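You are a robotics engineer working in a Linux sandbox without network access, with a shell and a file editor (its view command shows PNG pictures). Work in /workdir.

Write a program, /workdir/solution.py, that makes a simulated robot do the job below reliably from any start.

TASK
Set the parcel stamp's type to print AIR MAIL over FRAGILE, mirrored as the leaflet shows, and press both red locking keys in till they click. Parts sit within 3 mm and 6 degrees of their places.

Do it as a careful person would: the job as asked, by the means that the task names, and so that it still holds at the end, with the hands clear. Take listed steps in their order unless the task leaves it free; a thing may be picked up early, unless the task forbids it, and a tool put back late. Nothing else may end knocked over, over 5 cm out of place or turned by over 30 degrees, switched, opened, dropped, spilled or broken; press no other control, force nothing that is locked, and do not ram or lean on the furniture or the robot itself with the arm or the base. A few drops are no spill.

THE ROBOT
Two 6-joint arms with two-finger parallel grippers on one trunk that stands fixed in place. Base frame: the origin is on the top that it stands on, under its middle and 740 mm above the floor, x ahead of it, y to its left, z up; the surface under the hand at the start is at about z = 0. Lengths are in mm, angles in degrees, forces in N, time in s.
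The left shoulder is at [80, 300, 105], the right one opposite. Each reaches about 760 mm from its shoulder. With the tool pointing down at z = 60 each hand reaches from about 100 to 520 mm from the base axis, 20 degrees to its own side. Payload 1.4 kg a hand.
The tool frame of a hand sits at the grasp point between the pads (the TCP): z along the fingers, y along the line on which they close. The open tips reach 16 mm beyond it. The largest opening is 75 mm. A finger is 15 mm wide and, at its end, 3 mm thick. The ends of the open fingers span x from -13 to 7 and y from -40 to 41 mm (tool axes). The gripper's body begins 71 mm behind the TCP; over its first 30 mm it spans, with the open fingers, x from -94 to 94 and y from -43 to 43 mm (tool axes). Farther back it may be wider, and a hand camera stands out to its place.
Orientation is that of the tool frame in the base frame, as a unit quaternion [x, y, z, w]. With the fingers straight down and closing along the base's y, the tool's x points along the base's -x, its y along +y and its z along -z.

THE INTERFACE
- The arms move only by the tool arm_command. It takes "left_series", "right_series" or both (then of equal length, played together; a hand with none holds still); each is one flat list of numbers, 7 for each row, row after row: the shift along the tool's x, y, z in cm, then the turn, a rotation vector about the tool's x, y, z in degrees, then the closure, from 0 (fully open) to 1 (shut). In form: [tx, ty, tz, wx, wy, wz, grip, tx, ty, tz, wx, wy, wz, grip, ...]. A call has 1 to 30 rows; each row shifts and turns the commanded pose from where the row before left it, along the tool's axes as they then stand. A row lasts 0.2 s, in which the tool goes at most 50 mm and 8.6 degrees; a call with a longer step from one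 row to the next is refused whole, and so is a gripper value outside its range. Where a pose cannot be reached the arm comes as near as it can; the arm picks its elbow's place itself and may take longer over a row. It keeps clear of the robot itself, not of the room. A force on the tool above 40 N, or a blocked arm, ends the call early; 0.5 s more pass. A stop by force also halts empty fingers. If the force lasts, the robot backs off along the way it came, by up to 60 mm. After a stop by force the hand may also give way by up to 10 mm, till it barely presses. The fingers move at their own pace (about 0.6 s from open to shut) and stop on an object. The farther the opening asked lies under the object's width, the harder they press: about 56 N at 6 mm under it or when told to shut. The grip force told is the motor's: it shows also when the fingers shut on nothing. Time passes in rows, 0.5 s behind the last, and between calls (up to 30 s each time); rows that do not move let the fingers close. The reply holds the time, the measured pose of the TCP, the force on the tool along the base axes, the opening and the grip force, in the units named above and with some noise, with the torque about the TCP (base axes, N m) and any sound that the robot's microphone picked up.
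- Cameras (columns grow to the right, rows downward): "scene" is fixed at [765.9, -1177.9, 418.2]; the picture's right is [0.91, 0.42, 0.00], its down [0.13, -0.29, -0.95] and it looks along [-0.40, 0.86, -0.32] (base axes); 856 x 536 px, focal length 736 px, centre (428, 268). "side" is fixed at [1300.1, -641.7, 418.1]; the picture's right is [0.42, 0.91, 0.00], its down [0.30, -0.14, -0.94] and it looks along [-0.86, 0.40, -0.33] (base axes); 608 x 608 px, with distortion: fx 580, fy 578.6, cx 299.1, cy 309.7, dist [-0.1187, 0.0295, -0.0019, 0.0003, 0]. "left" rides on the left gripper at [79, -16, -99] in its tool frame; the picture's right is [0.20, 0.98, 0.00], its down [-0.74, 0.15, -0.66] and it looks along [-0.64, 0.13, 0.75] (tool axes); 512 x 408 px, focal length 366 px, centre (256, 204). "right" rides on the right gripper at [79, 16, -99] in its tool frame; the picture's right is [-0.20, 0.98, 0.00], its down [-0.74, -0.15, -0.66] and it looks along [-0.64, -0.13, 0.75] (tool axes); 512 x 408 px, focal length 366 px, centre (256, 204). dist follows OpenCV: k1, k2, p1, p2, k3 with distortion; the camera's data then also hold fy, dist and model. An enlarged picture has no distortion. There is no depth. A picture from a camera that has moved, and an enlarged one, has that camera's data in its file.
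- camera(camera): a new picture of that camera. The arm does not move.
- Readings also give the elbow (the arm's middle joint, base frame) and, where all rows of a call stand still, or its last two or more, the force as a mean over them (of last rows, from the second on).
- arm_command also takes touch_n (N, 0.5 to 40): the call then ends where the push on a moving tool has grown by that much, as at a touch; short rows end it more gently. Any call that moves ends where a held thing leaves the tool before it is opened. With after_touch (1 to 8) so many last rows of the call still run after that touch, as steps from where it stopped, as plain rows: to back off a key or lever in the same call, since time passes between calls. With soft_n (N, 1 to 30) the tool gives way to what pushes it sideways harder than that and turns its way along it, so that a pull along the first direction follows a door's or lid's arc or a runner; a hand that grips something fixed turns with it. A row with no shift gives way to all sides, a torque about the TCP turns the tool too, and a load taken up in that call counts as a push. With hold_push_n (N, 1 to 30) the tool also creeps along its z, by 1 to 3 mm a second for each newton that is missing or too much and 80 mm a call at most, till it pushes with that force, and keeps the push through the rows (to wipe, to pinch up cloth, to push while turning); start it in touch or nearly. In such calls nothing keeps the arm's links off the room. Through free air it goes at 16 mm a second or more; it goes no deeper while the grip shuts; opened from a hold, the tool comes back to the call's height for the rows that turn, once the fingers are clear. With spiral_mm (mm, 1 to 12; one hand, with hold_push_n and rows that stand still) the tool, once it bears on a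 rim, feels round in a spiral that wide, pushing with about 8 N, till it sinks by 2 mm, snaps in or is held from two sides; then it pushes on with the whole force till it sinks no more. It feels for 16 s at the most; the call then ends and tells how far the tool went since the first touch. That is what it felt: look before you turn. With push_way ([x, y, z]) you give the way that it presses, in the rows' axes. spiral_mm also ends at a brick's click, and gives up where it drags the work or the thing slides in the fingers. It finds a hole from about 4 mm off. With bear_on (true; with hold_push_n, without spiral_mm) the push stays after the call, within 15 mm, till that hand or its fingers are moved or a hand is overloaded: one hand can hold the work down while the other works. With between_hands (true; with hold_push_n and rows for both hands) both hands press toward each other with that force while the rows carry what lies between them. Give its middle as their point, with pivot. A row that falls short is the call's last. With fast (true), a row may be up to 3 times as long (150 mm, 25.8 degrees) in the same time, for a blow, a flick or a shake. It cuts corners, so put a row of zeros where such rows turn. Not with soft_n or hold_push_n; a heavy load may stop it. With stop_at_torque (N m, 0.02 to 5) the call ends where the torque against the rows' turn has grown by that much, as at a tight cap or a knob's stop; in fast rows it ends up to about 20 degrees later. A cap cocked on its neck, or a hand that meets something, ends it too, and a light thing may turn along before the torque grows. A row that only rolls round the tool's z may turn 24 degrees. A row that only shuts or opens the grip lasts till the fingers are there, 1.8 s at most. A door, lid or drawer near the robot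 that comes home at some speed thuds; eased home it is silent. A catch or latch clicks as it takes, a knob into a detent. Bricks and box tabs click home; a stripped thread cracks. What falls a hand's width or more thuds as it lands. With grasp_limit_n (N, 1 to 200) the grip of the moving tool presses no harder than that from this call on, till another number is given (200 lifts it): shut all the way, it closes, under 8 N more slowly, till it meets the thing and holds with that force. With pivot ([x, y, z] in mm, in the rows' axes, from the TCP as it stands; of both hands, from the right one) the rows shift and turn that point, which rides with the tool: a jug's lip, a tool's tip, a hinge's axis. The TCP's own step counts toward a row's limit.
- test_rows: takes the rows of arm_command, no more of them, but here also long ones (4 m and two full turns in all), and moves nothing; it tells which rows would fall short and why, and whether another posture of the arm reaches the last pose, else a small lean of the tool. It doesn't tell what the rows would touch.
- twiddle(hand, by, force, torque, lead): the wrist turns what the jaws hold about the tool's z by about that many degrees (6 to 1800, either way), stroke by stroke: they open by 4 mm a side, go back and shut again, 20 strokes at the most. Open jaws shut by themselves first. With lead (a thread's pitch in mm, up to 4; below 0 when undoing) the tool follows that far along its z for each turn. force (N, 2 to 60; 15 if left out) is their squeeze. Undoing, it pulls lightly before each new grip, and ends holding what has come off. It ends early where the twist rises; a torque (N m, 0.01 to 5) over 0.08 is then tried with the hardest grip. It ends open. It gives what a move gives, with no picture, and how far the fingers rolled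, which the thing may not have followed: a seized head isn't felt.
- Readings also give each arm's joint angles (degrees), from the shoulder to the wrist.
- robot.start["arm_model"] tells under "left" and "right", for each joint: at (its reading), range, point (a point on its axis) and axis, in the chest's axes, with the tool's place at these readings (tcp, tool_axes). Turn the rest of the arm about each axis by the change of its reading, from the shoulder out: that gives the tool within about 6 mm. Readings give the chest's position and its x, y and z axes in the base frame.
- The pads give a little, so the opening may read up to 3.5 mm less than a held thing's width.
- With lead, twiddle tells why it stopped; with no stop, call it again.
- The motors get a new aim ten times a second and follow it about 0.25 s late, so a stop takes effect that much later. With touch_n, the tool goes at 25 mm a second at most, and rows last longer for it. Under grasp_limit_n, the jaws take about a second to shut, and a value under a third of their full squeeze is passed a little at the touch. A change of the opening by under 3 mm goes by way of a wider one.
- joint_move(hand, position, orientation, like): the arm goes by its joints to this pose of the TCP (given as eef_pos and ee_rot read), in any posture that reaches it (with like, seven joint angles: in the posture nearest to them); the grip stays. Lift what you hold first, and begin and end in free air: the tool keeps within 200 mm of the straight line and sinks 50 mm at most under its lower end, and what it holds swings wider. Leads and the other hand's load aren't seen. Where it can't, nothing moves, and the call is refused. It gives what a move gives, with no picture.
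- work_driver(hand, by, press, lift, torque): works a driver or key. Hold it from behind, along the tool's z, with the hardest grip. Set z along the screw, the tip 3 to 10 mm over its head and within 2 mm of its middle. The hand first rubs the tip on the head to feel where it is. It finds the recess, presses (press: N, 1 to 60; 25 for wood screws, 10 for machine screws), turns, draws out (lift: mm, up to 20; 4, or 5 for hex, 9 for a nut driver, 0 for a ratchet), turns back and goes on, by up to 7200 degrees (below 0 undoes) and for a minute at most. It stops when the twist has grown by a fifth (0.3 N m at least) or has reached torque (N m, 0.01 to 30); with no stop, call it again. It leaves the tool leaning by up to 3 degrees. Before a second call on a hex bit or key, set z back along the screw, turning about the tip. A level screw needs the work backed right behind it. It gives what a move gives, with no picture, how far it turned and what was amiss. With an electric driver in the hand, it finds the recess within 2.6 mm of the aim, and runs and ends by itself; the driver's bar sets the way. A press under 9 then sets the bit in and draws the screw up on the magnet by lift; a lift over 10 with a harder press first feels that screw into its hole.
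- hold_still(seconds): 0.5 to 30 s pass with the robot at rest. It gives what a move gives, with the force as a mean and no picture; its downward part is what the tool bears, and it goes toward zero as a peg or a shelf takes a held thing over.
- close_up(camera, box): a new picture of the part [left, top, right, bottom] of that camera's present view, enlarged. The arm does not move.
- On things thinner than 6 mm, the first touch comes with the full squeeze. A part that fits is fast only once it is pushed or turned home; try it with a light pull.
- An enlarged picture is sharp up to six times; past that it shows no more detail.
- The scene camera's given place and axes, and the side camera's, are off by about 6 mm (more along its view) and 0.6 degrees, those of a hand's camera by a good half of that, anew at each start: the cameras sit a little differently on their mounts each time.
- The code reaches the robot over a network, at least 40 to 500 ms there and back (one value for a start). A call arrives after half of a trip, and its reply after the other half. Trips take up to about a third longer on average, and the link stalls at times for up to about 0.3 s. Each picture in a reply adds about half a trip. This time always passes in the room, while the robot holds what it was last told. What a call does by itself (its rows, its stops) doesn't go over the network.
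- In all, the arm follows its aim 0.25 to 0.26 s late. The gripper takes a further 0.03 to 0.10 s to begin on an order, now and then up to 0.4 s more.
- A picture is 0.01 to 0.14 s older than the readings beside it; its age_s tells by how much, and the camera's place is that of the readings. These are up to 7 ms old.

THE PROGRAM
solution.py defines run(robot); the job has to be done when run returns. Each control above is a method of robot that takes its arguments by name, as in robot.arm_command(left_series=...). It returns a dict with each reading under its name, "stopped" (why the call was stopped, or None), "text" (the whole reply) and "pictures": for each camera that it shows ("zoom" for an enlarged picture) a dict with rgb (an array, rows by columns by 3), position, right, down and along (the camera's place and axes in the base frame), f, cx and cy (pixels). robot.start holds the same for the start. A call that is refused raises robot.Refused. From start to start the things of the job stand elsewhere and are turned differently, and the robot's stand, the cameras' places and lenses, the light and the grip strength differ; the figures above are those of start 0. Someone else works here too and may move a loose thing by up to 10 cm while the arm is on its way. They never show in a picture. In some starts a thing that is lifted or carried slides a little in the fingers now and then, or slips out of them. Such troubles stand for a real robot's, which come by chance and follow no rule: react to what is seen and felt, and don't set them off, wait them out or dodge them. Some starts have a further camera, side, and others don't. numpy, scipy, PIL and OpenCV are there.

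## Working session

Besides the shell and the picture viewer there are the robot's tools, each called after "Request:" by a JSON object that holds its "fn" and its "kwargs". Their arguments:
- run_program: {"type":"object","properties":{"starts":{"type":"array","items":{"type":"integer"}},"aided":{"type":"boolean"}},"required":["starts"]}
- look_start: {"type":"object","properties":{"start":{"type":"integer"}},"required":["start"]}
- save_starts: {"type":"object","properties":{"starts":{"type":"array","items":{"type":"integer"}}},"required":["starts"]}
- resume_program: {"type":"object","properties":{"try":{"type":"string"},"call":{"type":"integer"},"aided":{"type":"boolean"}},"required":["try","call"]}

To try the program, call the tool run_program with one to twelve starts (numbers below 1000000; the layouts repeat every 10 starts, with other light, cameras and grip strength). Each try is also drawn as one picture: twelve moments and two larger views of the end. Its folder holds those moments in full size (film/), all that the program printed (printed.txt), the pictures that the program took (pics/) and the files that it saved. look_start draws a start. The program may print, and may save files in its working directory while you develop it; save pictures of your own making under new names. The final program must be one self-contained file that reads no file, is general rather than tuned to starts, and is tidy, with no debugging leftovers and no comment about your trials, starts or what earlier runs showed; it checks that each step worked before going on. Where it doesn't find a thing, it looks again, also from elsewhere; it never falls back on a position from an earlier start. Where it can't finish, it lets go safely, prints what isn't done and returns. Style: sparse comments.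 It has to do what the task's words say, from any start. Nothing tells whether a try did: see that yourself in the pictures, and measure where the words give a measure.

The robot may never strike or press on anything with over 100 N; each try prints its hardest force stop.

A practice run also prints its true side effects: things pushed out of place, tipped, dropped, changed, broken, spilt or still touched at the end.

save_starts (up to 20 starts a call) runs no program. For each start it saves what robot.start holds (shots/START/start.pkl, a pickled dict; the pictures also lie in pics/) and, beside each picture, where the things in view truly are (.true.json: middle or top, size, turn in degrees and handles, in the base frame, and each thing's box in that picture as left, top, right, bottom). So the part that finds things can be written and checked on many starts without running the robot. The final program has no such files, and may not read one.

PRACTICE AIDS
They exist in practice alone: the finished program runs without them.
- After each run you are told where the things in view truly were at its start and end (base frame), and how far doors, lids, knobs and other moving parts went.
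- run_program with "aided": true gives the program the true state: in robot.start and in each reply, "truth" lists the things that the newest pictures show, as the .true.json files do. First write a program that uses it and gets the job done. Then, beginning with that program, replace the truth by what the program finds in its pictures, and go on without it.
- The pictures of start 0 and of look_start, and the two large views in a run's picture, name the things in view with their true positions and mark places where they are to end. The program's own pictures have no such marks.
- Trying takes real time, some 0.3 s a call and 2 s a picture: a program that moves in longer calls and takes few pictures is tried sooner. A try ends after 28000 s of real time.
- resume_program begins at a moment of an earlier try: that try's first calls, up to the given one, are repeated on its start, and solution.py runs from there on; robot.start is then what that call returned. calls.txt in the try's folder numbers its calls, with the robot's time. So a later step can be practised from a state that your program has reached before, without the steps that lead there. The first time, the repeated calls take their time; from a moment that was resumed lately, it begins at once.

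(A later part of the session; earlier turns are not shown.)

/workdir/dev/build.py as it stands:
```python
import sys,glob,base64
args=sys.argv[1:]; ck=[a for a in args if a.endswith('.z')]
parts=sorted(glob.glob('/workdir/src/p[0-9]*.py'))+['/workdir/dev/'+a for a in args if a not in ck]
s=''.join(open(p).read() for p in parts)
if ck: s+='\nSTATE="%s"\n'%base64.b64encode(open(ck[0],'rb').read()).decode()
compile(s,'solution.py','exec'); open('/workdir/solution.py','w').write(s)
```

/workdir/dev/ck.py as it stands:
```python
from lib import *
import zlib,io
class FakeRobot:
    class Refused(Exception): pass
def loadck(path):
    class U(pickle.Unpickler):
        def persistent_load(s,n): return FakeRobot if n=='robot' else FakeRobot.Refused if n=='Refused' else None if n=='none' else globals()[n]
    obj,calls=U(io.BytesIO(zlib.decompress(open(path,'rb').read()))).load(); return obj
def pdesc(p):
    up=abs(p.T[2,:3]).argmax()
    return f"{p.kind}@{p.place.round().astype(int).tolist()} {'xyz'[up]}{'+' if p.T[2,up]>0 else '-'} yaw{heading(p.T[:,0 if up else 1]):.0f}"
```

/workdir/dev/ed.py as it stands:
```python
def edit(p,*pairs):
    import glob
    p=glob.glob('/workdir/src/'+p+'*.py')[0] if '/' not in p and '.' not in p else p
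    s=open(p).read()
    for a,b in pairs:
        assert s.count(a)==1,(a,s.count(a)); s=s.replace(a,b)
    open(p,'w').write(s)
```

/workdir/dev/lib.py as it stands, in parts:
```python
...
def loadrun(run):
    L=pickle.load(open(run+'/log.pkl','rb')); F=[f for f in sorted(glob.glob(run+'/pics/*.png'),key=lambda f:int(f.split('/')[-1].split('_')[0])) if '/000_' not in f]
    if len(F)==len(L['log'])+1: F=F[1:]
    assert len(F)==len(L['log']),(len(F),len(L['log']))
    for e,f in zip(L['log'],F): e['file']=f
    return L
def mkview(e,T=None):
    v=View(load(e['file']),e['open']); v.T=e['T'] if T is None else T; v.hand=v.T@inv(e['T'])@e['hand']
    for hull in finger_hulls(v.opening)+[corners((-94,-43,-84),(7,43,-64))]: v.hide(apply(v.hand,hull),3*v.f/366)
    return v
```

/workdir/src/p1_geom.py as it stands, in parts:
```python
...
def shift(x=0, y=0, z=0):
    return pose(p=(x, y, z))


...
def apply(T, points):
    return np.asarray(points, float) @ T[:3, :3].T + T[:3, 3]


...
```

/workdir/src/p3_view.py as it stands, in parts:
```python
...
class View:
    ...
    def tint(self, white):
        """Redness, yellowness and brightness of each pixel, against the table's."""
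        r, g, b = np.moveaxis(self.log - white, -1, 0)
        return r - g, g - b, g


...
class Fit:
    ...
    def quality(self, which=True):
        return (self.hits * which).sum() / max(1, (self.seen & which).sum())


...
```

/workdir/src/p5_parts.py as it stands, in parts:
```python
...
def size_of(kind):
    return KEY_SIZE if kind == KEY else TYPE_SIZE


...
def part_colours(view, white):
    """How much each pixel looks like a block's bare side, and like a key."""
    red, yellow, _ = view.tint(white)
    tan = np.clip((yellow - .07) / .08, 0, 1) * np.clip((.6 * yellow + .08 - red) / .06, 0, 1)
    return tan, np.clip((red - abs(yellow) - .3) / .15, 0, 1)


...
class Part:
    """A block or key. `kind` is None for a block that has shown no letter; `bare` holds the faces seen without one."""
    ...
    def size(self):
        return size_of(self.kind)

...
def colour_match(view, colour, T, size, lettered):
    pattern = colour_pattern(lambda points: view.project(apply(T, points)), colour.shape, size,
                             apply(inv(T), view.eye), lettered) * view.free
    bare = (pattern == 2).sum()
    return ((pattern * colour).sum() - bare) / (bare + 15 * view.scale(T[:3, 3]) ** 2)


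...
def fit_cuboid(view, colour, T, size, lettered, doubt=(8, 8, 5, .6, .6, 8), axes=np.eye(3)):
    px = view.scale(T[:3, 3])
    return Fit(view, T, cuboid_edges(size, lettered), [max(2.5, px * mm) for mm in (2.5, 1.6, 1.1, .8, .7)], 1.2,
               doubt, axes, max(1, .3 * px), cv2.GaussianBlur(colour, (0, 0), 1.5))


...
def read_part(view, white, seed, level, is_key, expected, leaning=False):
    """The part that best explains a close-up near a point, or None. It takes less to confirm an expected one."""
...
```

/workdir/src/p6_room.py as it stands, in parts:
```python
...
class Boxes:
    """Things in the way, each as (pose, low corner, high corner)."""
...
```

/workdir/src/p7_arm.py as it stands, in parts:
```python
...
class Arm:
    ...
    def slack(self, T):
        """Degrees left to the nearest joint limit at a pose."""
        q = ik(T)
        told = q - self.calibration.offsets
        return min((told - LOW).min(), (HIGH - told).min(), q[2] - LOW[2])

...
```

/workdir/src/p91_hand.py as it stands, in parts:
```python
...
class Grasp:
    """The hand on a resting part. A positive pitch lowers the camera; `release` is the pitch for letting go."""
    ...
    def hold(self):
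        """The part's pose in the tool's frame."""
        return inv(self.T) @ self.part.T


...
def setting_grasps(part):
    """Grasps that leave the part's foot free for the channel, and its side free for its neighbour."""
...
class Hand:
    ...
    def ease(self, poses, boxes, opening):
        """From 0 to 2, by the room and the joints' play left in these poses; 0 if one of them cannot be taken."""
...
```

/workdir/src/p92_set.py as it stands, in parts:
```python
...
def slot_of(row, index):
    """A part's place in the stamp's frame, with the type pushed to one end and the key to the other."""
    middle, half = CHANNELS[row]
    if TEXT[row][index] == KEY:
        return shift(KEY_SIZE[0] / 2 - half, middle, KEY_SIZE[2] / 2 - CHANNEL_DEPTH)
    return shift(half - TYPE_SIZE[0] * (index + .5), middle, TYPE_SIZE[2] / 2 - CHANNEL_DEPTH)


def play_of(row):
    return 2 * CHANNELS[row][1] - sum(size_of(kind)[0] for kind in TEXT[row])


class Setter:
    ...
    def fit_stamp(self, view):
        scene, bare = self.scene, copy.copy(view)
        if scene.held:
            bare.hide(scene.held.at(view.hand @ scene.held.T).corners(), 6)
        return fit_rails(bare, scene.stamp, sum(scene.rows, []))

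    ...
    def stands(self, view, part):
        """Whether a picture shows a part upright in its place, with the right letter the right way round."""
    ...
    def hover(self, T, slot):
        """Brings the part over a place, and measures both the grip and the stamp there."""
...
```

View /workdir/v/b.png

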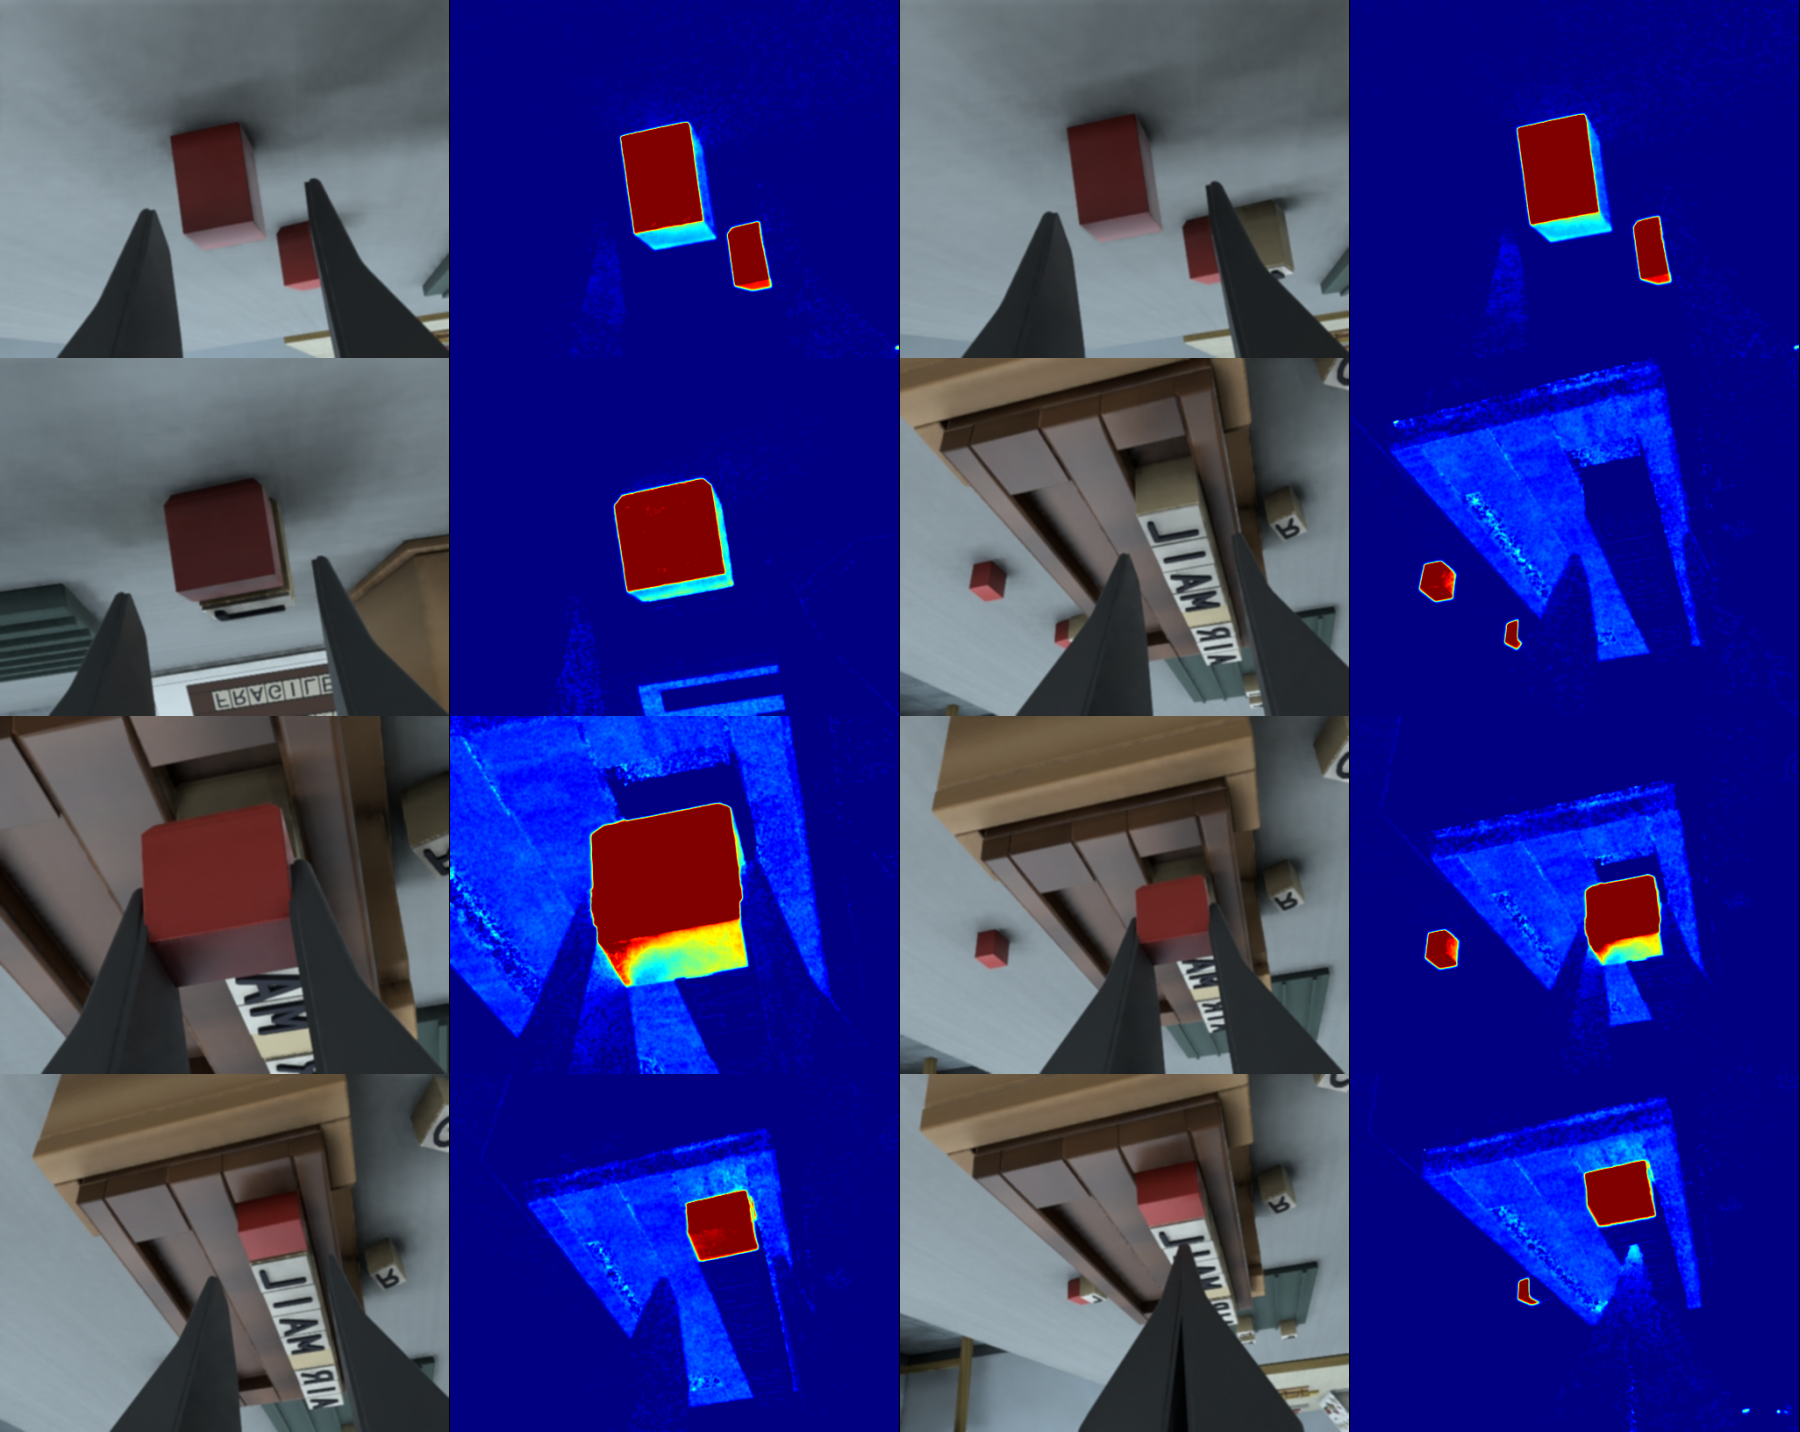

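```bash
cd /workdir/dev; cp -r ../src src_bak6; cat t_foot4.py; python3 - <<'E'
from ed import edit
edit('p5',('''def part_colours(view, white):
    """How much each pixel looks like a block's bare side, and like a key."""
    red, yellow, _ = view.tint(white)
    tan = np.clip((yellow - .07) / .08, 0, 1) * np.clip((.6 * yellow + .08 - red) / .06, 0, 1)
    return tan, np.clip((red - abs(yellow) - .3) / .15, 0, 1)
''','''def part_colours(view, white, sheen=False):
    """How much each pixel looks like a block's bare side, and like a key; with `sheen`, a pink rim counts as key."""
    red, yellow, _ = view.tint(white)
    tan = np.clip((yellow - .07) / .08, 0, 1) * np.clip((.6 * yellow + .08 - red) / .06, 0, 1)
    key = np.clip((red - abs(yellow) - .3) / .15, 0, 1)
    if sheen:
        rim = cv2.blur(key, (int(view.f / 9),) * 2) > .03
        key = np.maximum(key, rim * np.clip((red - abs(yellow) - .12) / .08, 0, 1))
    return tan, key
'''),
('colour, size = part_colours(view, white)[is_key], size_of(KEY if is_key else None)','colour, size = part_colours(view, white, level < 30)[is_key], size_of(KEY if is_key else None)'))
edit('p6',('back = np.interp(z, (-51, -46, -35, 16), (-94, -70, -52, -4))','back = finger_back(z)'),
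('def hand_balls(opening):','''def finger_back(z):
    """Where a finger's slanted back, and its pad's end, lie along the tool's x."""
    return np.interp(z, (-51, -46, -35, 12, 16), (-94, -70, -52, -7.8, -7.6))


def hand_balls(opening):'''))
edit('p91',('FINGER_BACK = 43.3  # the slant of the fingers\' back\n','FINGER = np.array([(x, 0, z) for z in np.arange(16, -10, -.5) for x in (finger_back(z), 7)])  # its outline\n'),
('''            s, c = math.sin(math.radians(pitch)), math.cos(math.radians(pitch))
            slant = (1 - s) * math.tan(math.radians(FINGER_BACK - pitch)) if side > 0 else max(0, s / c)
            forward = side * max(0, 5.5 * c + 11 * slant + 1.2 - part.size[0] / 2)
            yield Grasp(part.at(T), side * T[:3, 1], pitch, forward, 10.5 + 5.5 * abs(s) - part.size[2] / 2,
                        final=True, bonus=.15 * side - .07 * rank)
''','''            ahead, _, down = ((FINGER - TIP) @ ry(-pitch).T).T
            height = 10.5 + down.max()
            overlap = (-side * ahead[height - down < TYPE_SIZE[2] + LETTER_RISE]).max() - part.size[0] / 2
            forward = side * max(0, overlap + (2.5 if part.kind == KEY else 1.2))
            yield Grasp(part.at(T), side * T[:3, 1], pitch, forward, height - part.size[2] / 2,
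                        final=True, bonus=.15 * side - .07 * rank)
'''))
edit('p92',('''            ease = self.hand.ease([scene.stamp @ shift(z=z) @ T for z in (8, 30)], boxes, opening)
            return ease and 3 + ease - abs(ik(scene.stamp @ T) - here).max() / 100
''','''            ease = self.hand.ease([scene.stamp @ shift(z=z) @ T for z in (8, 30)], boxes, opening)
            cramped = self.arm.slack(scene.stamp @ T) < 7
            return ease and 6 + ease - 3 * cramped - abs(ik(scene.stamp @ T) - here).max() / 100
'''),
('self.hover(shift(-9) @ slot, slot)','self.hover(shift(-9) @ slot, shift(play_of(row) + .8) @ slot)'))
E
cat > t_x.py <<'E'
from ck import *
for k in (KEY,'A'):
    p=Part(k,shift(300,-300,10))
    for g in list(setting_grasps(p))[:10 if k=='A' else 7]: print(k,g.pitch,g.closing.round(),(apply(g.T,TIP)-p.place).round(1),g.hold()[:3,3])
L=loadrun('../runs/039_start41')
for i,seed in [(i,(357,-391,10)) for i in (15,17,19,53,55,58,61,69,71,73,76,78)]+[(i,(430,-443,10)) for i in (20,22,62,65,68)]:
    for j in (i-1,i-2,i):
        v=mkview(L['log'][j])
        if v.f>400: break
    r=[]
    for lvl in (0,):
        p=read_part(v,L['white'],np.array(seed,float),0,True,True)
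        if p:
            c=part_colours(v,L['white'],True)[1]; f=fit_cuboid(v,c,p.T,KEY_SIZE,False); print(i,j,pdesc(p),round(f.quality(),2),round(colour_match(v,c,f.T,KEY_SIZE,False),2))
        else: print(i,None)
E
OMP_NUM_THREADS=1 python3 t_x.py
```

```text
from ck import *
import re
def merits(view,white,part):
    colour, px = cv2.GaussianBlur(part_colours(view, white)[part.kind == KEY], (0, 0), 1.5), view.scale(part.place)
    r={}
    for roll in (0,90,180,270):
        T=part.T@pose(rx(roll))
        fit = Fit(view, T, cuboid_edges(part.size, False), [max(2.5, px * mm) for mm in (2, 1.4, 1, .7, .5)], 1.2,(4, 4, 4, 1, 1, 3), near=max(.7, .15 * px), colour=colour)
        r[roll]=fit.quality()
    return r
for run in sys.argv[1:]:
    L=loadrun('../runs/'+run)
    for l in open(f'../runs/{run}/printed.txt'):
        m=re.match(r'\[(\d+) c\d+ \d+s\] reread True (key|blank)@(\[.*?\]) (..)',l)
        if not m: continue
        v=mkview(L['log'][int(m[1])-1]); seed=np.array(eval(m[3]),float)
        p=read_part(v,L['white'],seed,0,m[2]=='key',True)
        if p is None or norm(p.place-v.eye)>230: continue
        p.kind=m[2]; p.face_toward(UP)
        way=(v.eye-p.place)/norm(v.eye-p.place); r=merits(v,L['white'],p)
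        print(run,m[1],m[2],m[3],m[4],'cosx %.2f up %.2f'%(abs(way@p.T[:3,0]),way[2]),' '.join('%.2f'%x for x in r.values()),' lead %+.2f'%(r[0]-max(r[90],r[270])))
key 24 [0. 1. 0.] [-3.8  0.   2.7] [-0.87  0.   20.05]
key 16 [0. 1. 0.] [-5.5  0.   2. ] [-3.27  0.   19.46]
key 32 [0. 1. 0.] [-3.2  0.   3.4] [ 0.58  0.   20.6 ]
key 6 [0. 1. 0.] [-9.3  0.   1.1] [-7.65  0.   18.04]
key 40 [0. 1. 0.] [-2.5  0.   4. ] [ 2.2   0.   20.68]
key 12 [-0. -1.  0.] [-3.5  0.   1.6] [ 5.24  0.   16.88]
key 24 [-0. -1.  0.] [-6.   0.   2.7] [ 8.11  0.   16.05]
A 24 [0. 1. 0.] [-1.5  0.   2.2] [ 1.03  0.   18.66]
A 16 [0. 1. 0.] [-3.2  0.   1.5] [-1.19  0.   18.35]
A 32 [0. 1. 0.] [-0.9  0.   2.9] [ 2.27  0.   18.96]
A 6 [0. 1. 0.] [-7.   0.   0.6] [-5.42  0.   17.31]
A 40 [0. 1. 0.] [-0.2  0.   3.5] [ 3.64  0.   18.82]
A 0 [-0. -1.  0.] [0. 0. 0.] [ 1.5  0.  16. ]
A 12 [-0. -1.  0.] [-1.2  0.   1.1] [ 2.89  0.   16.87]
A -12 [-0. -1.  0.] [0.  0.  1.9] [ 1.11  0.   17.85]
A 24 [-0. -1.  0.] [-3.7  0.   2.2] [ 5.8   0.   16.53]
A -24 [-0. -1.  0.] [0.  0.  3.7] [-0.01  0.   19.38]
15 14 key@[357, -388, 6] z+ yaw46 0.82 0.94
17 16 key@[357, -391, 8] z+ yaw45 0.87 0.89
19 18 key@[355, -391, 9] z+ yaw43 0.7 0.79
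53 52 key@[353, -390, 4] z+ yaw44 0.75 0.92
55 54 key@[351, -392, 11] z+ yaw46 0.78 0.81
58 57 key@[357, -391, 9] z+ yaw46 0.8 0.89
61 60 key@[355, -390, 10] z+ yaw43 0.69 0.8
69 68 key@[358, -387, 5] z+ yaw46 0.77 0.95
71 70 key@[357, -391, 9] z+ yaw46 0.8 0.88
73 72 key@[355, -391, 10] z+ yaw43 0.69 0.72
76 75 key@[359, -395, 7] z+ yaw166 0.93 0.87
78 77 key@[360, -397, 7] z+ yaw166 0.89 0.86
20 19 key@[429, -445, 7] z+ yaw59 0.99 0.89
22 21 key@[430, -444, 7] z+ yaw59 0.87 0.9
62 61 key@[429, -444, 7] z+ yaw59 0.87 0.89
65 64 key@[431, -441, 8] z+ yaw59 0.84 0.91
68 67 key@[430, -442, 9] z+ yaw59 0.88 0.89
```

```bash
cd /workdir/dev; python3 - <<'E'
from ed import edit
edit('p92',('''        view.screen = Boxes(others + [(self.stamp, (-90, y - 9, -9), (90, y + 9, -.5)) for y in (-40, 0, 40)])
''','''        rails = [(self.stamp, (-90, y - 9, -9), (90, y + 9, -.5)) for y in (-40, 0, 40)]
        ends = [(self.stamp, (-90, y - 11, -9), (-half - .5, y + 11, -.5)) for y, half in CHANNELS]
        view.screen = Boxes(others + rails + ends)
'''))
E
cat > t_x.py <<'E'
from ck import *
job=loadck('../runs/038_start41/ck_0156.z'); sc=job.scene; st=job.setter
L=loadrun('../runs/039_start41'); sc.stamp=L['stamp']
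sc.rows[0]=[Part(k,slot_of(0,i)) for i,k in enumerate(TEXT[0])]
_f=fit_cuboid
def fit_cuboid(*a,**k):
    r=_f(*a,**k); print('  q',round(r.quality(),2),apply(inv(st.stamp),r.T[:3,3])); return r
for i in (82,84):
    v=mkview(L['log'][i-1]); st.stamp=st.fit_stamp(v).T; print(st.stands(v,sc.rows[0][-1]))
E
OMP_NUM_THREADS=1 python3 t_x.py; python3 build.py dbg.py watch.py; nproc
```

```text
True
True
2
```

Request:
{"fn": "run_program", "kwargs": {"starts": [53,57,50,52]}}

```text
start 53: the program ran to its end; ended at 1109 s after 837 calls; force stops 0; side effects: none; picture: runs/041_start53/film.png
truly, at the start (base frame, mm): letter a type block middle [284.0, -174.0, 12.0], turned -60.0 degrees; letter a type block middle [230.0, -187.0, 12.0], turned -129.0 degrees; letter a type block middle [352.0, -179.0, 12.0], turned -128.0 degrees; letter i type block middle [165.0, -451.0, 12.0], turned 31.0 degrees; letter i type block middle [220.0, 13.0, 12.0], turned -70.0 degrees; letter i type block middle [130.0, 58.0, 12.0], turned -124.0 degrees; letter r type block middle [662.0, -556.0, 12.0], turned 134.0 degrees; letter r type block middle [339.0, -627.0, 12.0], turned -105.0 degrees; blank type block middle [213.0, -396.0, 11.0], turned -75.0 degrees; letter m type block middle [349.0, -473.0, 12.0], turned 29.0 degrees; letter l type block middle [483.0, -290.0, 12.0], turned 83.0 degrees; letter l type block middle [387.0, -244.0, 12.0], turned 130.0 degrees; letter f type block middle [290.0, 3.0, 12.0], turned -21.0 degrees; letter g type block middle [254.0, -39.0, 12.0], turned -142.0 degrees; letter e type block middle [321.0, -108.0, 12.0], turned 76.0 degrees; locking key middle [395.0, -575.0, 10.0], turned -69.0 degrees
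truly, at the end (base frame, mm): letter a type block middle [230.0, -187.0, 12.0], turned -129.0 degrees; letter a type block middle [374.0, -352.0, 80.0], turned -45.0 degrees; letter i type block middle [304.0, -284.0, 80.0], turned 135.0 degrees; letter i type block middle [363.0, -341.0, 80.0], turned 135.0 degrees; letter i type block middle [130.0, 58.0, 12.0], turned -124.0 degrees; letter r type block middle [662.0, -556.0, 12.0], turned 134.0 degrees; letter r type block middle [351.0, -330.0, 80.0], turned -45.0 degrees; blank type block middle [339.0, -317.0, 79.0], turned -45.0 degrees; letter m type block middle [327.0, -306.0, 80.0], turned -45.0 degrees; letter l type block middle [483.0, -290.0, 12.0], turned 83.0 degrees; letter l type block middle [293.0, -272.0, 80.0], turned -45.0 degrees; letter f type block middle [341.0, -374.0, 80.0], turned -45.0 degrees; letter g type block middle [254.0, -39.0, 12.0], turned -142.0 degrees; letter e type block middle [321.0, -108.0, 12.0], turned 76.0 degrees; locking key middle [395.0, -575.0, 10.0], turned -69.0 degrees; locking key middle [283.0, -261.0, 78.0], turned 135.0 degrees
aw134 0.0
[213 c755 131s] lose R@[661, -562, 11] z+ yaw134
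[214 c756 131s] !! SETBACK the part is not where it was
[214 c757 131s] recover None
[216 c761 132s] find R R@[661, -561, 11] z+ yaw134
[216 c762 132s] plan R rank1 final=False b0.00 p46>31 o36 e1.5 look110
[217 c766 133s] reread False R@[661, -561, 11] z+ yaw134 0.0
[217 c766 133s] lose R@[661, -561, 11] z+ yaw134
[218 c767 133s] !! SETBACK the part is not where it was
[218 c768 133s] recover None
[220 c772 134s] find R R@[659, -562, 11] z+ yaw133
[220 c778 144s] ! plan the part is out of reach
[220 c778 144s] !! SETBACK the part is out of reach
[220 c778 144s] recover None
[220 c778 144s] find R R@[659, -562, 11] z+ yaw133
[220 c779 145s] plan R rank1 final=False b0.00 p46>31 o36 e1.8 look110
[221 c783 145s] reread False R@[659, -562, 11] z+ yaw133 0.0
[221 c783 145s] lose R@[659, -562, 11] z+ yaw133
[222 c784 145s] !! SETBACK the part is not where it was
[222 c785 145s] recover None
[224 c789 146s] find R R@[660, -563, 11] z+ yaw133
[224 c790 146s] plan R rank1 final=False b0.00 p46>31 o36 e1.8 look110
[225 c794 147s] reread False R@[660, -563, 11] z+ yaw133 0.0
[225 c794 147s] lose R@[660, -563, 11] z+ yaw133
[226 c795 147s] !! SETBACK the part is not where it was
[226 c796 147s] recover None
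[228 c800 147s] find R R@[658, -561, 11] z+ yaw133
[228 c801 148s] plan R rank1 final=False b0.00 p46>31 o36 e1.4 look110
[229 c805 148s] reread False R@[658, -561, 11] z+ yaw133 0.0
[229 c805 148s] lose R@[658, -561, 11] z+ yaw133
[230 c806 148s] !! SETBACK the part is not where it was
[230 c807 148s] recover None
[232 c811 149s] find R R@[658, -562, 11] z+ yaw133
[232 c817 159s] ! plan the part is out of reach
[232 c817 159s] !! SETBACK the part is out of reach
[232 c817 159s] recover None
[232 c817 159s] find R R@[658, -562, 11] z+ yaw133
[232 c818 159s] plan R rank1 final=False b0.00 p46>31 o36 e1.8 look110
[233 c822 160s] reread False R@[658, -562, 11] z+ yaw133 0.0
[233 c822 160s] lose R@[658, -562, 11] z+ yaw133
[234 c823 160s] !! SETBACK the part is not where it was
[234 c824 160s] recover None
[236 c828 161s] find R R@[659, -563, 11] z+ yaw133
[236 c829 161s] plan R rank1 final=False b0.00 p46>31 o36 e1.8 look110
[237 c834 162s] reread False R@[659, -563, 11] z+ yaw133 0.0
[237 c834 162s] lose R@[659, -563, 11] z+ yaw133
[238 c835 162s] !! SETBACK the part is not where it was
Not done: the R of row 2 cannot be set.
Row 2 still lacks: R, A, G, I, L, E, key.
[238 c837 162s] END [9, 1] [True, False]

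start 57: the program ran to its end; ended at 1062 s after 951 calls; force stops 1, the hardest at 42 N; side effects: none; picture: runs/041_start57/film.png
truly, at the start (base frame, mm): letter a type block middle [295.0, -121.0, 12.0], turned -149.0 degrees; letter a type block middle [261.0, -380.0, 12.0], turned -102.0 degrees; letter a type block middle [221.0, -310.0, 12.0], turned -49.0 degrees; letter i type block middle [123.0, 94.0, 12.0], turned -42.0 degrees; letter i type block middle [393.0, -105.0, 12.0], turned -28.0 degrees; letter i type block middle [44.0, -140.0, 12.0], turned 131.0 degrees; letter r type block middle [450.0, -316.0, 12.0], turned 12.0 degrees; letter r type block middle [533.0, -254.0, 12.0], turned -10.0 degrees; blank type block middle [618.0, -291.0, 11.0], turned -83.0 degrees; letter m type block middle [466.0, -132.0, 12.0], turned 143.0 degrees; letter l type block middle [358.0, -389.0, 12.0], turned 64.0 degrees; letter l type block middle [404.0, -186.0, 12.0], turned 89.0 degrees; letter f type block middle [366.0, -145.0, 12.0], turned -50.0 degrees; letter g type block middle [79.0, 62.0, 12.0], turned 134.0 degrees; letter e type block middle [47.0, -114.0, 10.0], turned -26.0 degrees; locking key middle [622.0, -608.0, 10.0], turned 3.0 degrees
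truly, at the end (base frame, mm): letter a type block middle [316.0, -224.0, 80.0], turned -45.0 degrees; letter a type block middle [318.0, -282.0, 80.0], turned -45.0 degrees; letter a type block middle [374.0, -282.0, 80.0], turned -45.0 degrees; letter i type block middle [294.0, -257.0, 80.0], turned 135.0 degrees; letter i type block middle [362.0, -271.0, 80.0], turned -45.0 degrees; letter i type block middle [305.0, -213.0, 80.0], turned -45.0 degrees; letter r type block middle [351.0, -260.0, 80.0], turned -45.0 degrees; letter r type block middle [329.0, -293.0, 80.0], turned -45.0 degrees; blank type block middle [339.0, -247.0, 79.0], turned -45.0 degrees; letter m type block middle [327.0, -236.0, 80.0], turned -45.0 degrees; letter l type block middle [282.0, -246.0, 80.0], turned -45.0 degrees; letter l type block middle [293.0, -202.0, 80.0], turned -45.0 degrees; letter f type block middle [340.0, -304.0, 80.0], turned -45.0 degrees; letter g type block middle [305.0, -269.0, 80.0], turned -45.0 degrees; letter e type block middle [271.0, -235.0, 80.0], turned -45.0 degrees; locking key middle [261.0, -224.0, 78.0], turned 135.0 degrees
 12.11 went [10.91 -0.81  1.41] calls 4 F [-1. -2. -1.]
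[204 c833 68s] measure True 0.63 [ 0.  -0.6  1.8] -44.63 side+1
[204 c833 68s] stands E True [-1.8  1.1  0.3] q 0.74
[204 c833 68s] find key key@[624, -604, 10] z+ yaw2
[205 c837 69s] measure True 0.64 [-0.  -0.4  1.7] -44.64 side+1
[205 c846 69s] push 14 went [ 3.74 -1.28 -0.18] calls 3 F [1. 1. 5.]
[205 c848 69s] tighten None
[205 c849 69s] plan key rank1 final=False b0.00 p46>31 o36 e2.0 look9
[206 c854 69s] reread True key@[621, -607, 11] y+ yaw4 1.4
[207 c856 69s] plan key rank1 final=False b0.00 p46>31 o36 e1.8 look9
[208 c860 70s] reread True key@[624, -606, 11] y+ yaw3 0.5
[209 c866 70s] check_hold 1.83 18.9 [-1.6  0.1 23. ] [-17.  73.   0.]
[210 c869 70s] check_hold 1.85 18.9 [-1.9  0.1 23.5] [-33.  57.  -0.]
[210 c872 70s] put_down key@[385, -443, 10] y+ yaw-25
[210 c872 70s] find key key@[385, -443, 10] y+ yaw-25
[210 c873 70s] plan key rank0 final=False b1.04 p-33>50 o30 e2.0 look9
[211 c876 70s] reread True key@[376, -440, 9] y+ yaw-26 -0.8
[212 c878 70s] plan key rank0 final=False b1.04 p-33>50 o30 e2.0 look9
[213 c881 71s] reread True key@[377, -439, 9] y+ yaw-25 -0.8
[214 c885 71s] check_hold 1.64 13.2 [ 1.   0.2 16.5] [ 0. 89. -1.]
[215 c888 71s] check_hold 1.86 13.2 [ 0.9  0.1 16.9] [ 1.  7. 83.]
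[215 c891 71s] put_down key@[378, -441, 10] z+ yaw65
[215 c891 71s] find key key@[378, -441, 10] z+ yaw65
[215 c892 71s] plan key rank0 final=True b0.15 p24>24 o36 e2.0 look9
[216 c895 71s] reread True key@[373, -440, 7] z+ yaw66 -2.6
[217 c897 71s] plan key rank0 final=True b0.15 p24>24 o36 e2.0 look9
[218 c900 72s] reread True key@[373, -442, 7] z+ yaw66 -2.9
[219 c904 72s] check_hold 1.71 18.9 [-1.9  0.2 19.1] [ 1.  0. 89.]
[220 c908 72s] check_hold 1.2 18.9 [-1.6  0.2 18.9] [ 0.  0. 89.]
[221 c909 72s] measure True 0.55 [-0.2  0.2  2.3] -44.58 side+1
[221 c913 72s] slide -54.6 [-54.8 -20.   13.2] F [-1. -2. -2.]
[221 c917 72s] press [-54.6 -20. ] h 1.95 [-54.6 -20.7] F 7.6
[221 c922 72s] push -4.78 went [-2.42  0.5  -0.06] calls 4 F [-0. -2.  3.]
[222 c925 73s] measure True 0.55 [-0.6 -0.   1.2] -44.72 side+1
[222 c925 73s] stands key True [1.3 0.4 0.2] q 0.78
[223 c929 73s] measure True 0.58 [-0.9 -0.1  1.5] -44.74 side+1
[223 c936 73s] push -3.8 went [-3.61  0.35  0.27] calls 2 F [4. 1. 2.]
[223 c938 73s] justify True
[224 c942 74s] measure True 0.61 [-0.6  0.3  1.2] -44.44 side+1
[224 c948 74s] TEXT heard: snap
[224 c949 74s] lock True (1, -0.5)
[224 c951 74s] END [9, 8] [True, True]

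start 50: the program ran to its end; ended at 1046 s after 807 calls; force stops 0; side effects: none; picture: runs/041_start50/film.png
truly, at the start (base frame, mm): letter a type block middle [100.0, -38.0, 12.0], turned -82.0 degrees; letter a type block middle [325.0, 181.0, 12.0], turned 74.0 degrees; letter a type block middle [253.0, -107.0, 21.0], turned -69.0 degrees; letter i type block middle [236.0, -297.0, 12.0], turned 5.0 degrees; letter i type block middle [384.0, -64.0, 12.0], turned 125.0 degrees; letter i type block middle [363.0, -385.0, 12.0], turned 8.0 degrees; letter r type block middle [736.0, -264.0, 12.0], turned -28.0 degrees; letter r type block middle [354.0, -463.0, 12.0], turned 149.0 degrees; blank type block middle [416.0, -588.0, 11.0], turned -126.0 degrees; letter m type block middle [330.0, -331.0, 12.0], turned 155.0 degrees; letter l type block middle [457.0, -196.0, 12.0], turned -30.0 degrees; letter l type block middle [612.0, -231.0, 12.0], turned -49.0 degrees; letter f type block middle [64.0, -161.0, 12.0], turned -7.0 degrees; letter g type block middle [65.0, -82.0, 12.0], turned -13.0 degrees; letter e type block middle [142.0, 84.0, 12.0], turned -81.0 degrees; locking key middle [508.0, -342.0, 10.0], turned -2.0 degrees
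truly, at the end (base frame, mm): letter a type block middle [445.0, -283.0, 80.0], turned -45.0 degrees; letter a type block middle [387.0, -225.0, 80.0], turned -45.0 degrees; letter a type block middle [253.0, -107.0, 21.0], turned -69.0 degrees; letter i type block middle [376.0, -213.0, 80.0], turned -45.0 degrees; letter i type block middle [434.0, -271.0, 80.0], turned -45.0 degrees; letter i type block middle [362.0, -389.0, 12.0], turned 8.0 degrees; letter r type block middle [803.0, -196.0, 12.0], turned -27.0 degrees; letter r type block middle [422.0, -260.0, 80.0], turned -45.0 degrees; blank type block middle [410.0, -247.0, 79.0], turned 135.0 degrees; letter m type block middle [398.0, -236.0, 80.0], turned -45.0 degrees; letter l type block middle [364.0, -202.0, 80.0], turned -45.0 degrees; letter l type block middle [612.0, -231.0, 12.0], turned -49.0 degrees; letter f type block middle [412.0, -305.0, 80.0], turned -45.0 degrees; letter g type block middle [65.0, -82.0, 12.0], turned -13.0 degrees; letter e type block middle [142.0, 84.0, 12.0], turned -81.0 degrees; locking key middle [354.0, -192.0, 78.0], turned -45.0 degrees
 !! SETBACK the part is out of reach
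[216 c805 104s] recover None
[216 c805 104s] find R R@[807, -200, 11] z+ yaw-28
[216 c805 105s] ! plan the part is out of reach
[216 c805 105s] !! SETBACK the part is out of reach
[216 c805 105s] recover None
[216 c805 105s] find R R@[807, -200, 11] z+ yaw-28
[216 c805 105s] ! plan the part is out of reach
[216 c805 105s] !! SETBACK the part is out of reach
[216 c805 105s] recover None
[216 c805 105s] find R R@[807, -200, 11] z+ yaw-28
[216 c805 106s] ! plan the part is out of reach
[216 c805 106s] !! SETBACK the part is out of reach
[216 c805 106s] recover None
[216 c805 106s] find R R@[807, -200, 11] z+ yaw-28
[216 c805 107s] ! plan the part is out of reach
[216 c805 107s] !! SETBACK the part is out of reach
[216 c805 107s] recover None
[216 c805 107s] find R R@[807, -200, 11] z+ yaw-28
[216 c805 108s] ! plan the part is out of reach
[216 c805 108s] !! SETBACK the part is out of reach
[216 c805 108s] recover None
[216 c805 108s] find R R@[807, -200, 11] z+ yaw-28
[216 c805 108s] ! plan the part is out of reach
[216 c805 108s] !! SETBACK the part is out of reach
[216 c805 108s] recover None
[216 c805 108s] find R R@[807, -200, 11] z+ yaw-28
[216 c805 109s] ! plan the part is out of reach
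[216 c805 109s] !! SETBACK the part is out of reach
[216 c805 109s] recover None
[216 c805 109s] find R R@[807, -200, 11] z+ yaw-28
[216 c805 110s] ! plan the part is out of reach
[216 c805 110s] !! SETBACK the part is out of reach
[216 c805 110s] recover None
[216 c805 110s] find R R@[807, -200, 11] z+ yaw-28
[216 c805 110s] ! plan the part is out of reach
[216 c805 110s] !! SETBACK the part is out of reach
[216 c805 110s] recover None
[216 c805 110s] find R R@[807, -200, 11] z+ yaw-28
[216 c805 111s] ! plan the part is out of reach
[216 c805 111s] !! SETBACK the part is out of reach
[216 c805 111s] recover None
[216 c805 111s] find R R@[807, -200, 11] z+ yaw-28
[216 c805 112s] ! plan the part is out of reach
[216 c805 112s] !! SETBACK the part is out of reach
[216 c805 112s] recover None
[216 c805 112s] find R R@[807, -200, 11] z+ yaw-28
[216 c805 112s] ! plan the part is out of reach
[216 c805 112s] !! SETBACK the part is out of reach
[216 c805 112s] recover None
[216 c805 112s] find R R@[807, -200, 11] z+ yaw-28
[216 c805 113s] ! plan the part is out of reach
[216 c805 113s] !! SETBACK the part is out of reach
Not done: the R of row 2 cannot be set.
Row 2 still lacks: R, A, G, I, L, E, key.
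[216 c807 113s] END [9, 1] [True, False]

start 52: the program ran to its end; ended at 838 s after 592 calls; force stops 0; side effects: none; picture: runs/041_start52/film.png
truly, at the start (base frame, mm): letter a type block middle [349.0, 30.0, 12.0], turned 157.0 degrees; letter a type block middle [334.0, -106.0, 12.0], turned 34.0 degrees; letter a type block middle [137.0, -168.0, 12.0], turned -65.0 degrees; letter i type block middle [267.0, -306.0, 12.0], turned -128.0 degrees; letter i type block middle [278.0, -172.0, 12.0], turned 158.0 degrees; letter i type block middle [364.0, -364.0, 12.0], turned 33.0 degrees; letter r type block middle [763.0, -520.0, 12.0], turned 51.0 degrees; letter r type block middle [428.0, -580.0, 12.0], turned -161.0 degrees; blank type block middle [369.0, -578.0, 11.0], turned -72.0 degrees; letter m type block middle [589.0, -278.0, 12.0], turned -148.0 degrees; letter l type block middle [312.0, -397.0, 12.0], turned 35.0 degrees; letter l type block middle [545.0, -291.0, 12.0], turned -41.0 degrees; letter f type block middle [463.0, -92.0, 12.0], turned -50.0 degrees; letter g type block middle [473.0, -187.0, 12.0], turned -91.0 degrees; letter e type block middle [128.0, 12.0, 12.0], turned -47.0 degrees; locking key middle [494.0, -360.0, 10.0], turned -108.0 degrees
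truly, at the end (base frame, mm): letter a type block middle [349.0, 30.0, 12.0], turned 157.0 degrees; letter a type block middle [445.0, -283.0, 80.0], turned -45.0 degrees; letter a type block middle [387.0, -225.0, 80.0], turned -45.0 degrees; letter i type block middle [376.0, -214.0, 80.0], turned 135.0 degrees; letter i type block middle [278.0, -172.0, 12.0], turned 158.0 degrees; letter i type block middle [434.0, -271.0, 80.0], turned -45.0 degrees; letter r type block middle [763.0, -520.0, 12.0], turned 51.0 degrees; letter r type block middle [423.0, -260.0, 80.0], turned -45.0 degrees; blank type block middle [410.0, -248.0, 79.0], turned -45.0 degrees; letter m type block middle [399.0, -236.0, 80.0], turned -45.0 degrees; letter l type block middle [365.0, -202.0, 80.0], turned -45.0 degrees; letter l type block middle [545.0, -291.0, 12.0], turned -41.0 degrees; letter f type block middle [411.0, -304.0, 80.0], turned -45.0 degrees; letter g type block middle [473.0, -187.0, 12.0], turned -91.0 degrees; letter e type block middle [128.0, 12.0, 12.0], turned -47.0 degrees; locking key middle [354.0, -192.0, 78.0], turned 135.0 degrees
aw51
[149 c590 60s] ! plan the part is out of reach
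[149 c590 60s] !! SETBACK the part is out of reach
[149 c590 60s] recover None
[149 c590 60s] find R R@[788, -525, 11] z+ yaw51
[149 c590 61s] ! plan the part is out of reach
[149 c590 61s] !! SETBACK the part is out of reach
[149 c590 61s] recover None
[149 c590 61s] find R R@[788, -525, 11] z+ yaw51
[149 c590 61s] ! plan the part is out of reach
[149 c590 61s] !! SETBACK the part is out of reach
[149 c590 61s] recover None
[149 c590 61s] find R R@[788, -525, 11] z+ yaw51
[149 c590 62s] ! plan the part is out of reach
[149 c590 62s] !! SETBACK the part is out of reach
[149 c590 62s] recover None
[149 c590 62s] find R R@[788, -525, 11] z+ yaw51
[149 c590 62s] ! plan the part is out of reach
[149 c590 62s] !! SETBACK the part is out of reach
[149 c590 62s] recover None
[149 c590 62s] find R R@[788, -525, 11] z+ yaw51
[149 c590 63s] ! plan the part is out of reach
[149 c590 63s] !! SETBACK the part is out of reach
[149 c590 63s] recover None
[149 c590 63s] find R R@[788, -525, 11] z+ yaw51
[149 c590 63s] ! plan the part is out of reach
[149 c590 63s] !! SETBACK the part is out of reach
[149 c590 63s] recover None
[149 c590 63s] find R R@[788, -525, 11] z+ yaw51
[149 c590 64s] ! plan the part is out of reach
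[149 c590 64s] !! SETBACK the part is out of reach
[149 c590 64s] recover None
[149 c590 64s] find R R@[788, -525, 11] z+ yaw51
[149 c590 64s] ! plan the part is out of reach
[149 c590 64s] !! SETBACK the part is out of reach
[149 c590 64s] recover None
[149 c590 64s] find R R@[788, -525, 11] z+ yaw51
[149 c590 65s] ! plan the part is out of reach
[149 c590 65s] !! SETBACK the part is out of reach
[149 c590 65s] recover None
[149 c590 65s] find R R@[788, -525, 11] z+ yaw51
[149 c590 65s] ! plan the part is out of reach
[149 c590 65s] !! SETBACK the part is out of reach
[149 c590 65s] recover None
[149 c590 65s] find R R@[788, -525, 11] z+ yaw51
[149 c590 66s] ! plan the part is out of reach
[149 c590 66s] !! SETBACK the part is out of reach
[149 c590 66s] recover None
[149 c590 66s] find R R@[788, -525, 11] z+ yaw51
[149 c590 66s] ! plan the part is out of reach
[149 c590 66s] !! SETBACK the part is out of reach
[149 c590 66s] recover None
[149 c590 66s] find R R@[788, -525, 11] z+ yaw51
[149 c590 67s] ! plan the part is out of reach
[149 c590 67s] !! SETBACK the part is out of reach
Not done: the R of row 2 cannot be set.
Row 2 still lacks: R, A, G, I, L, E, key.
[149 c592 67s] END [9, 1] [True, False]
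```

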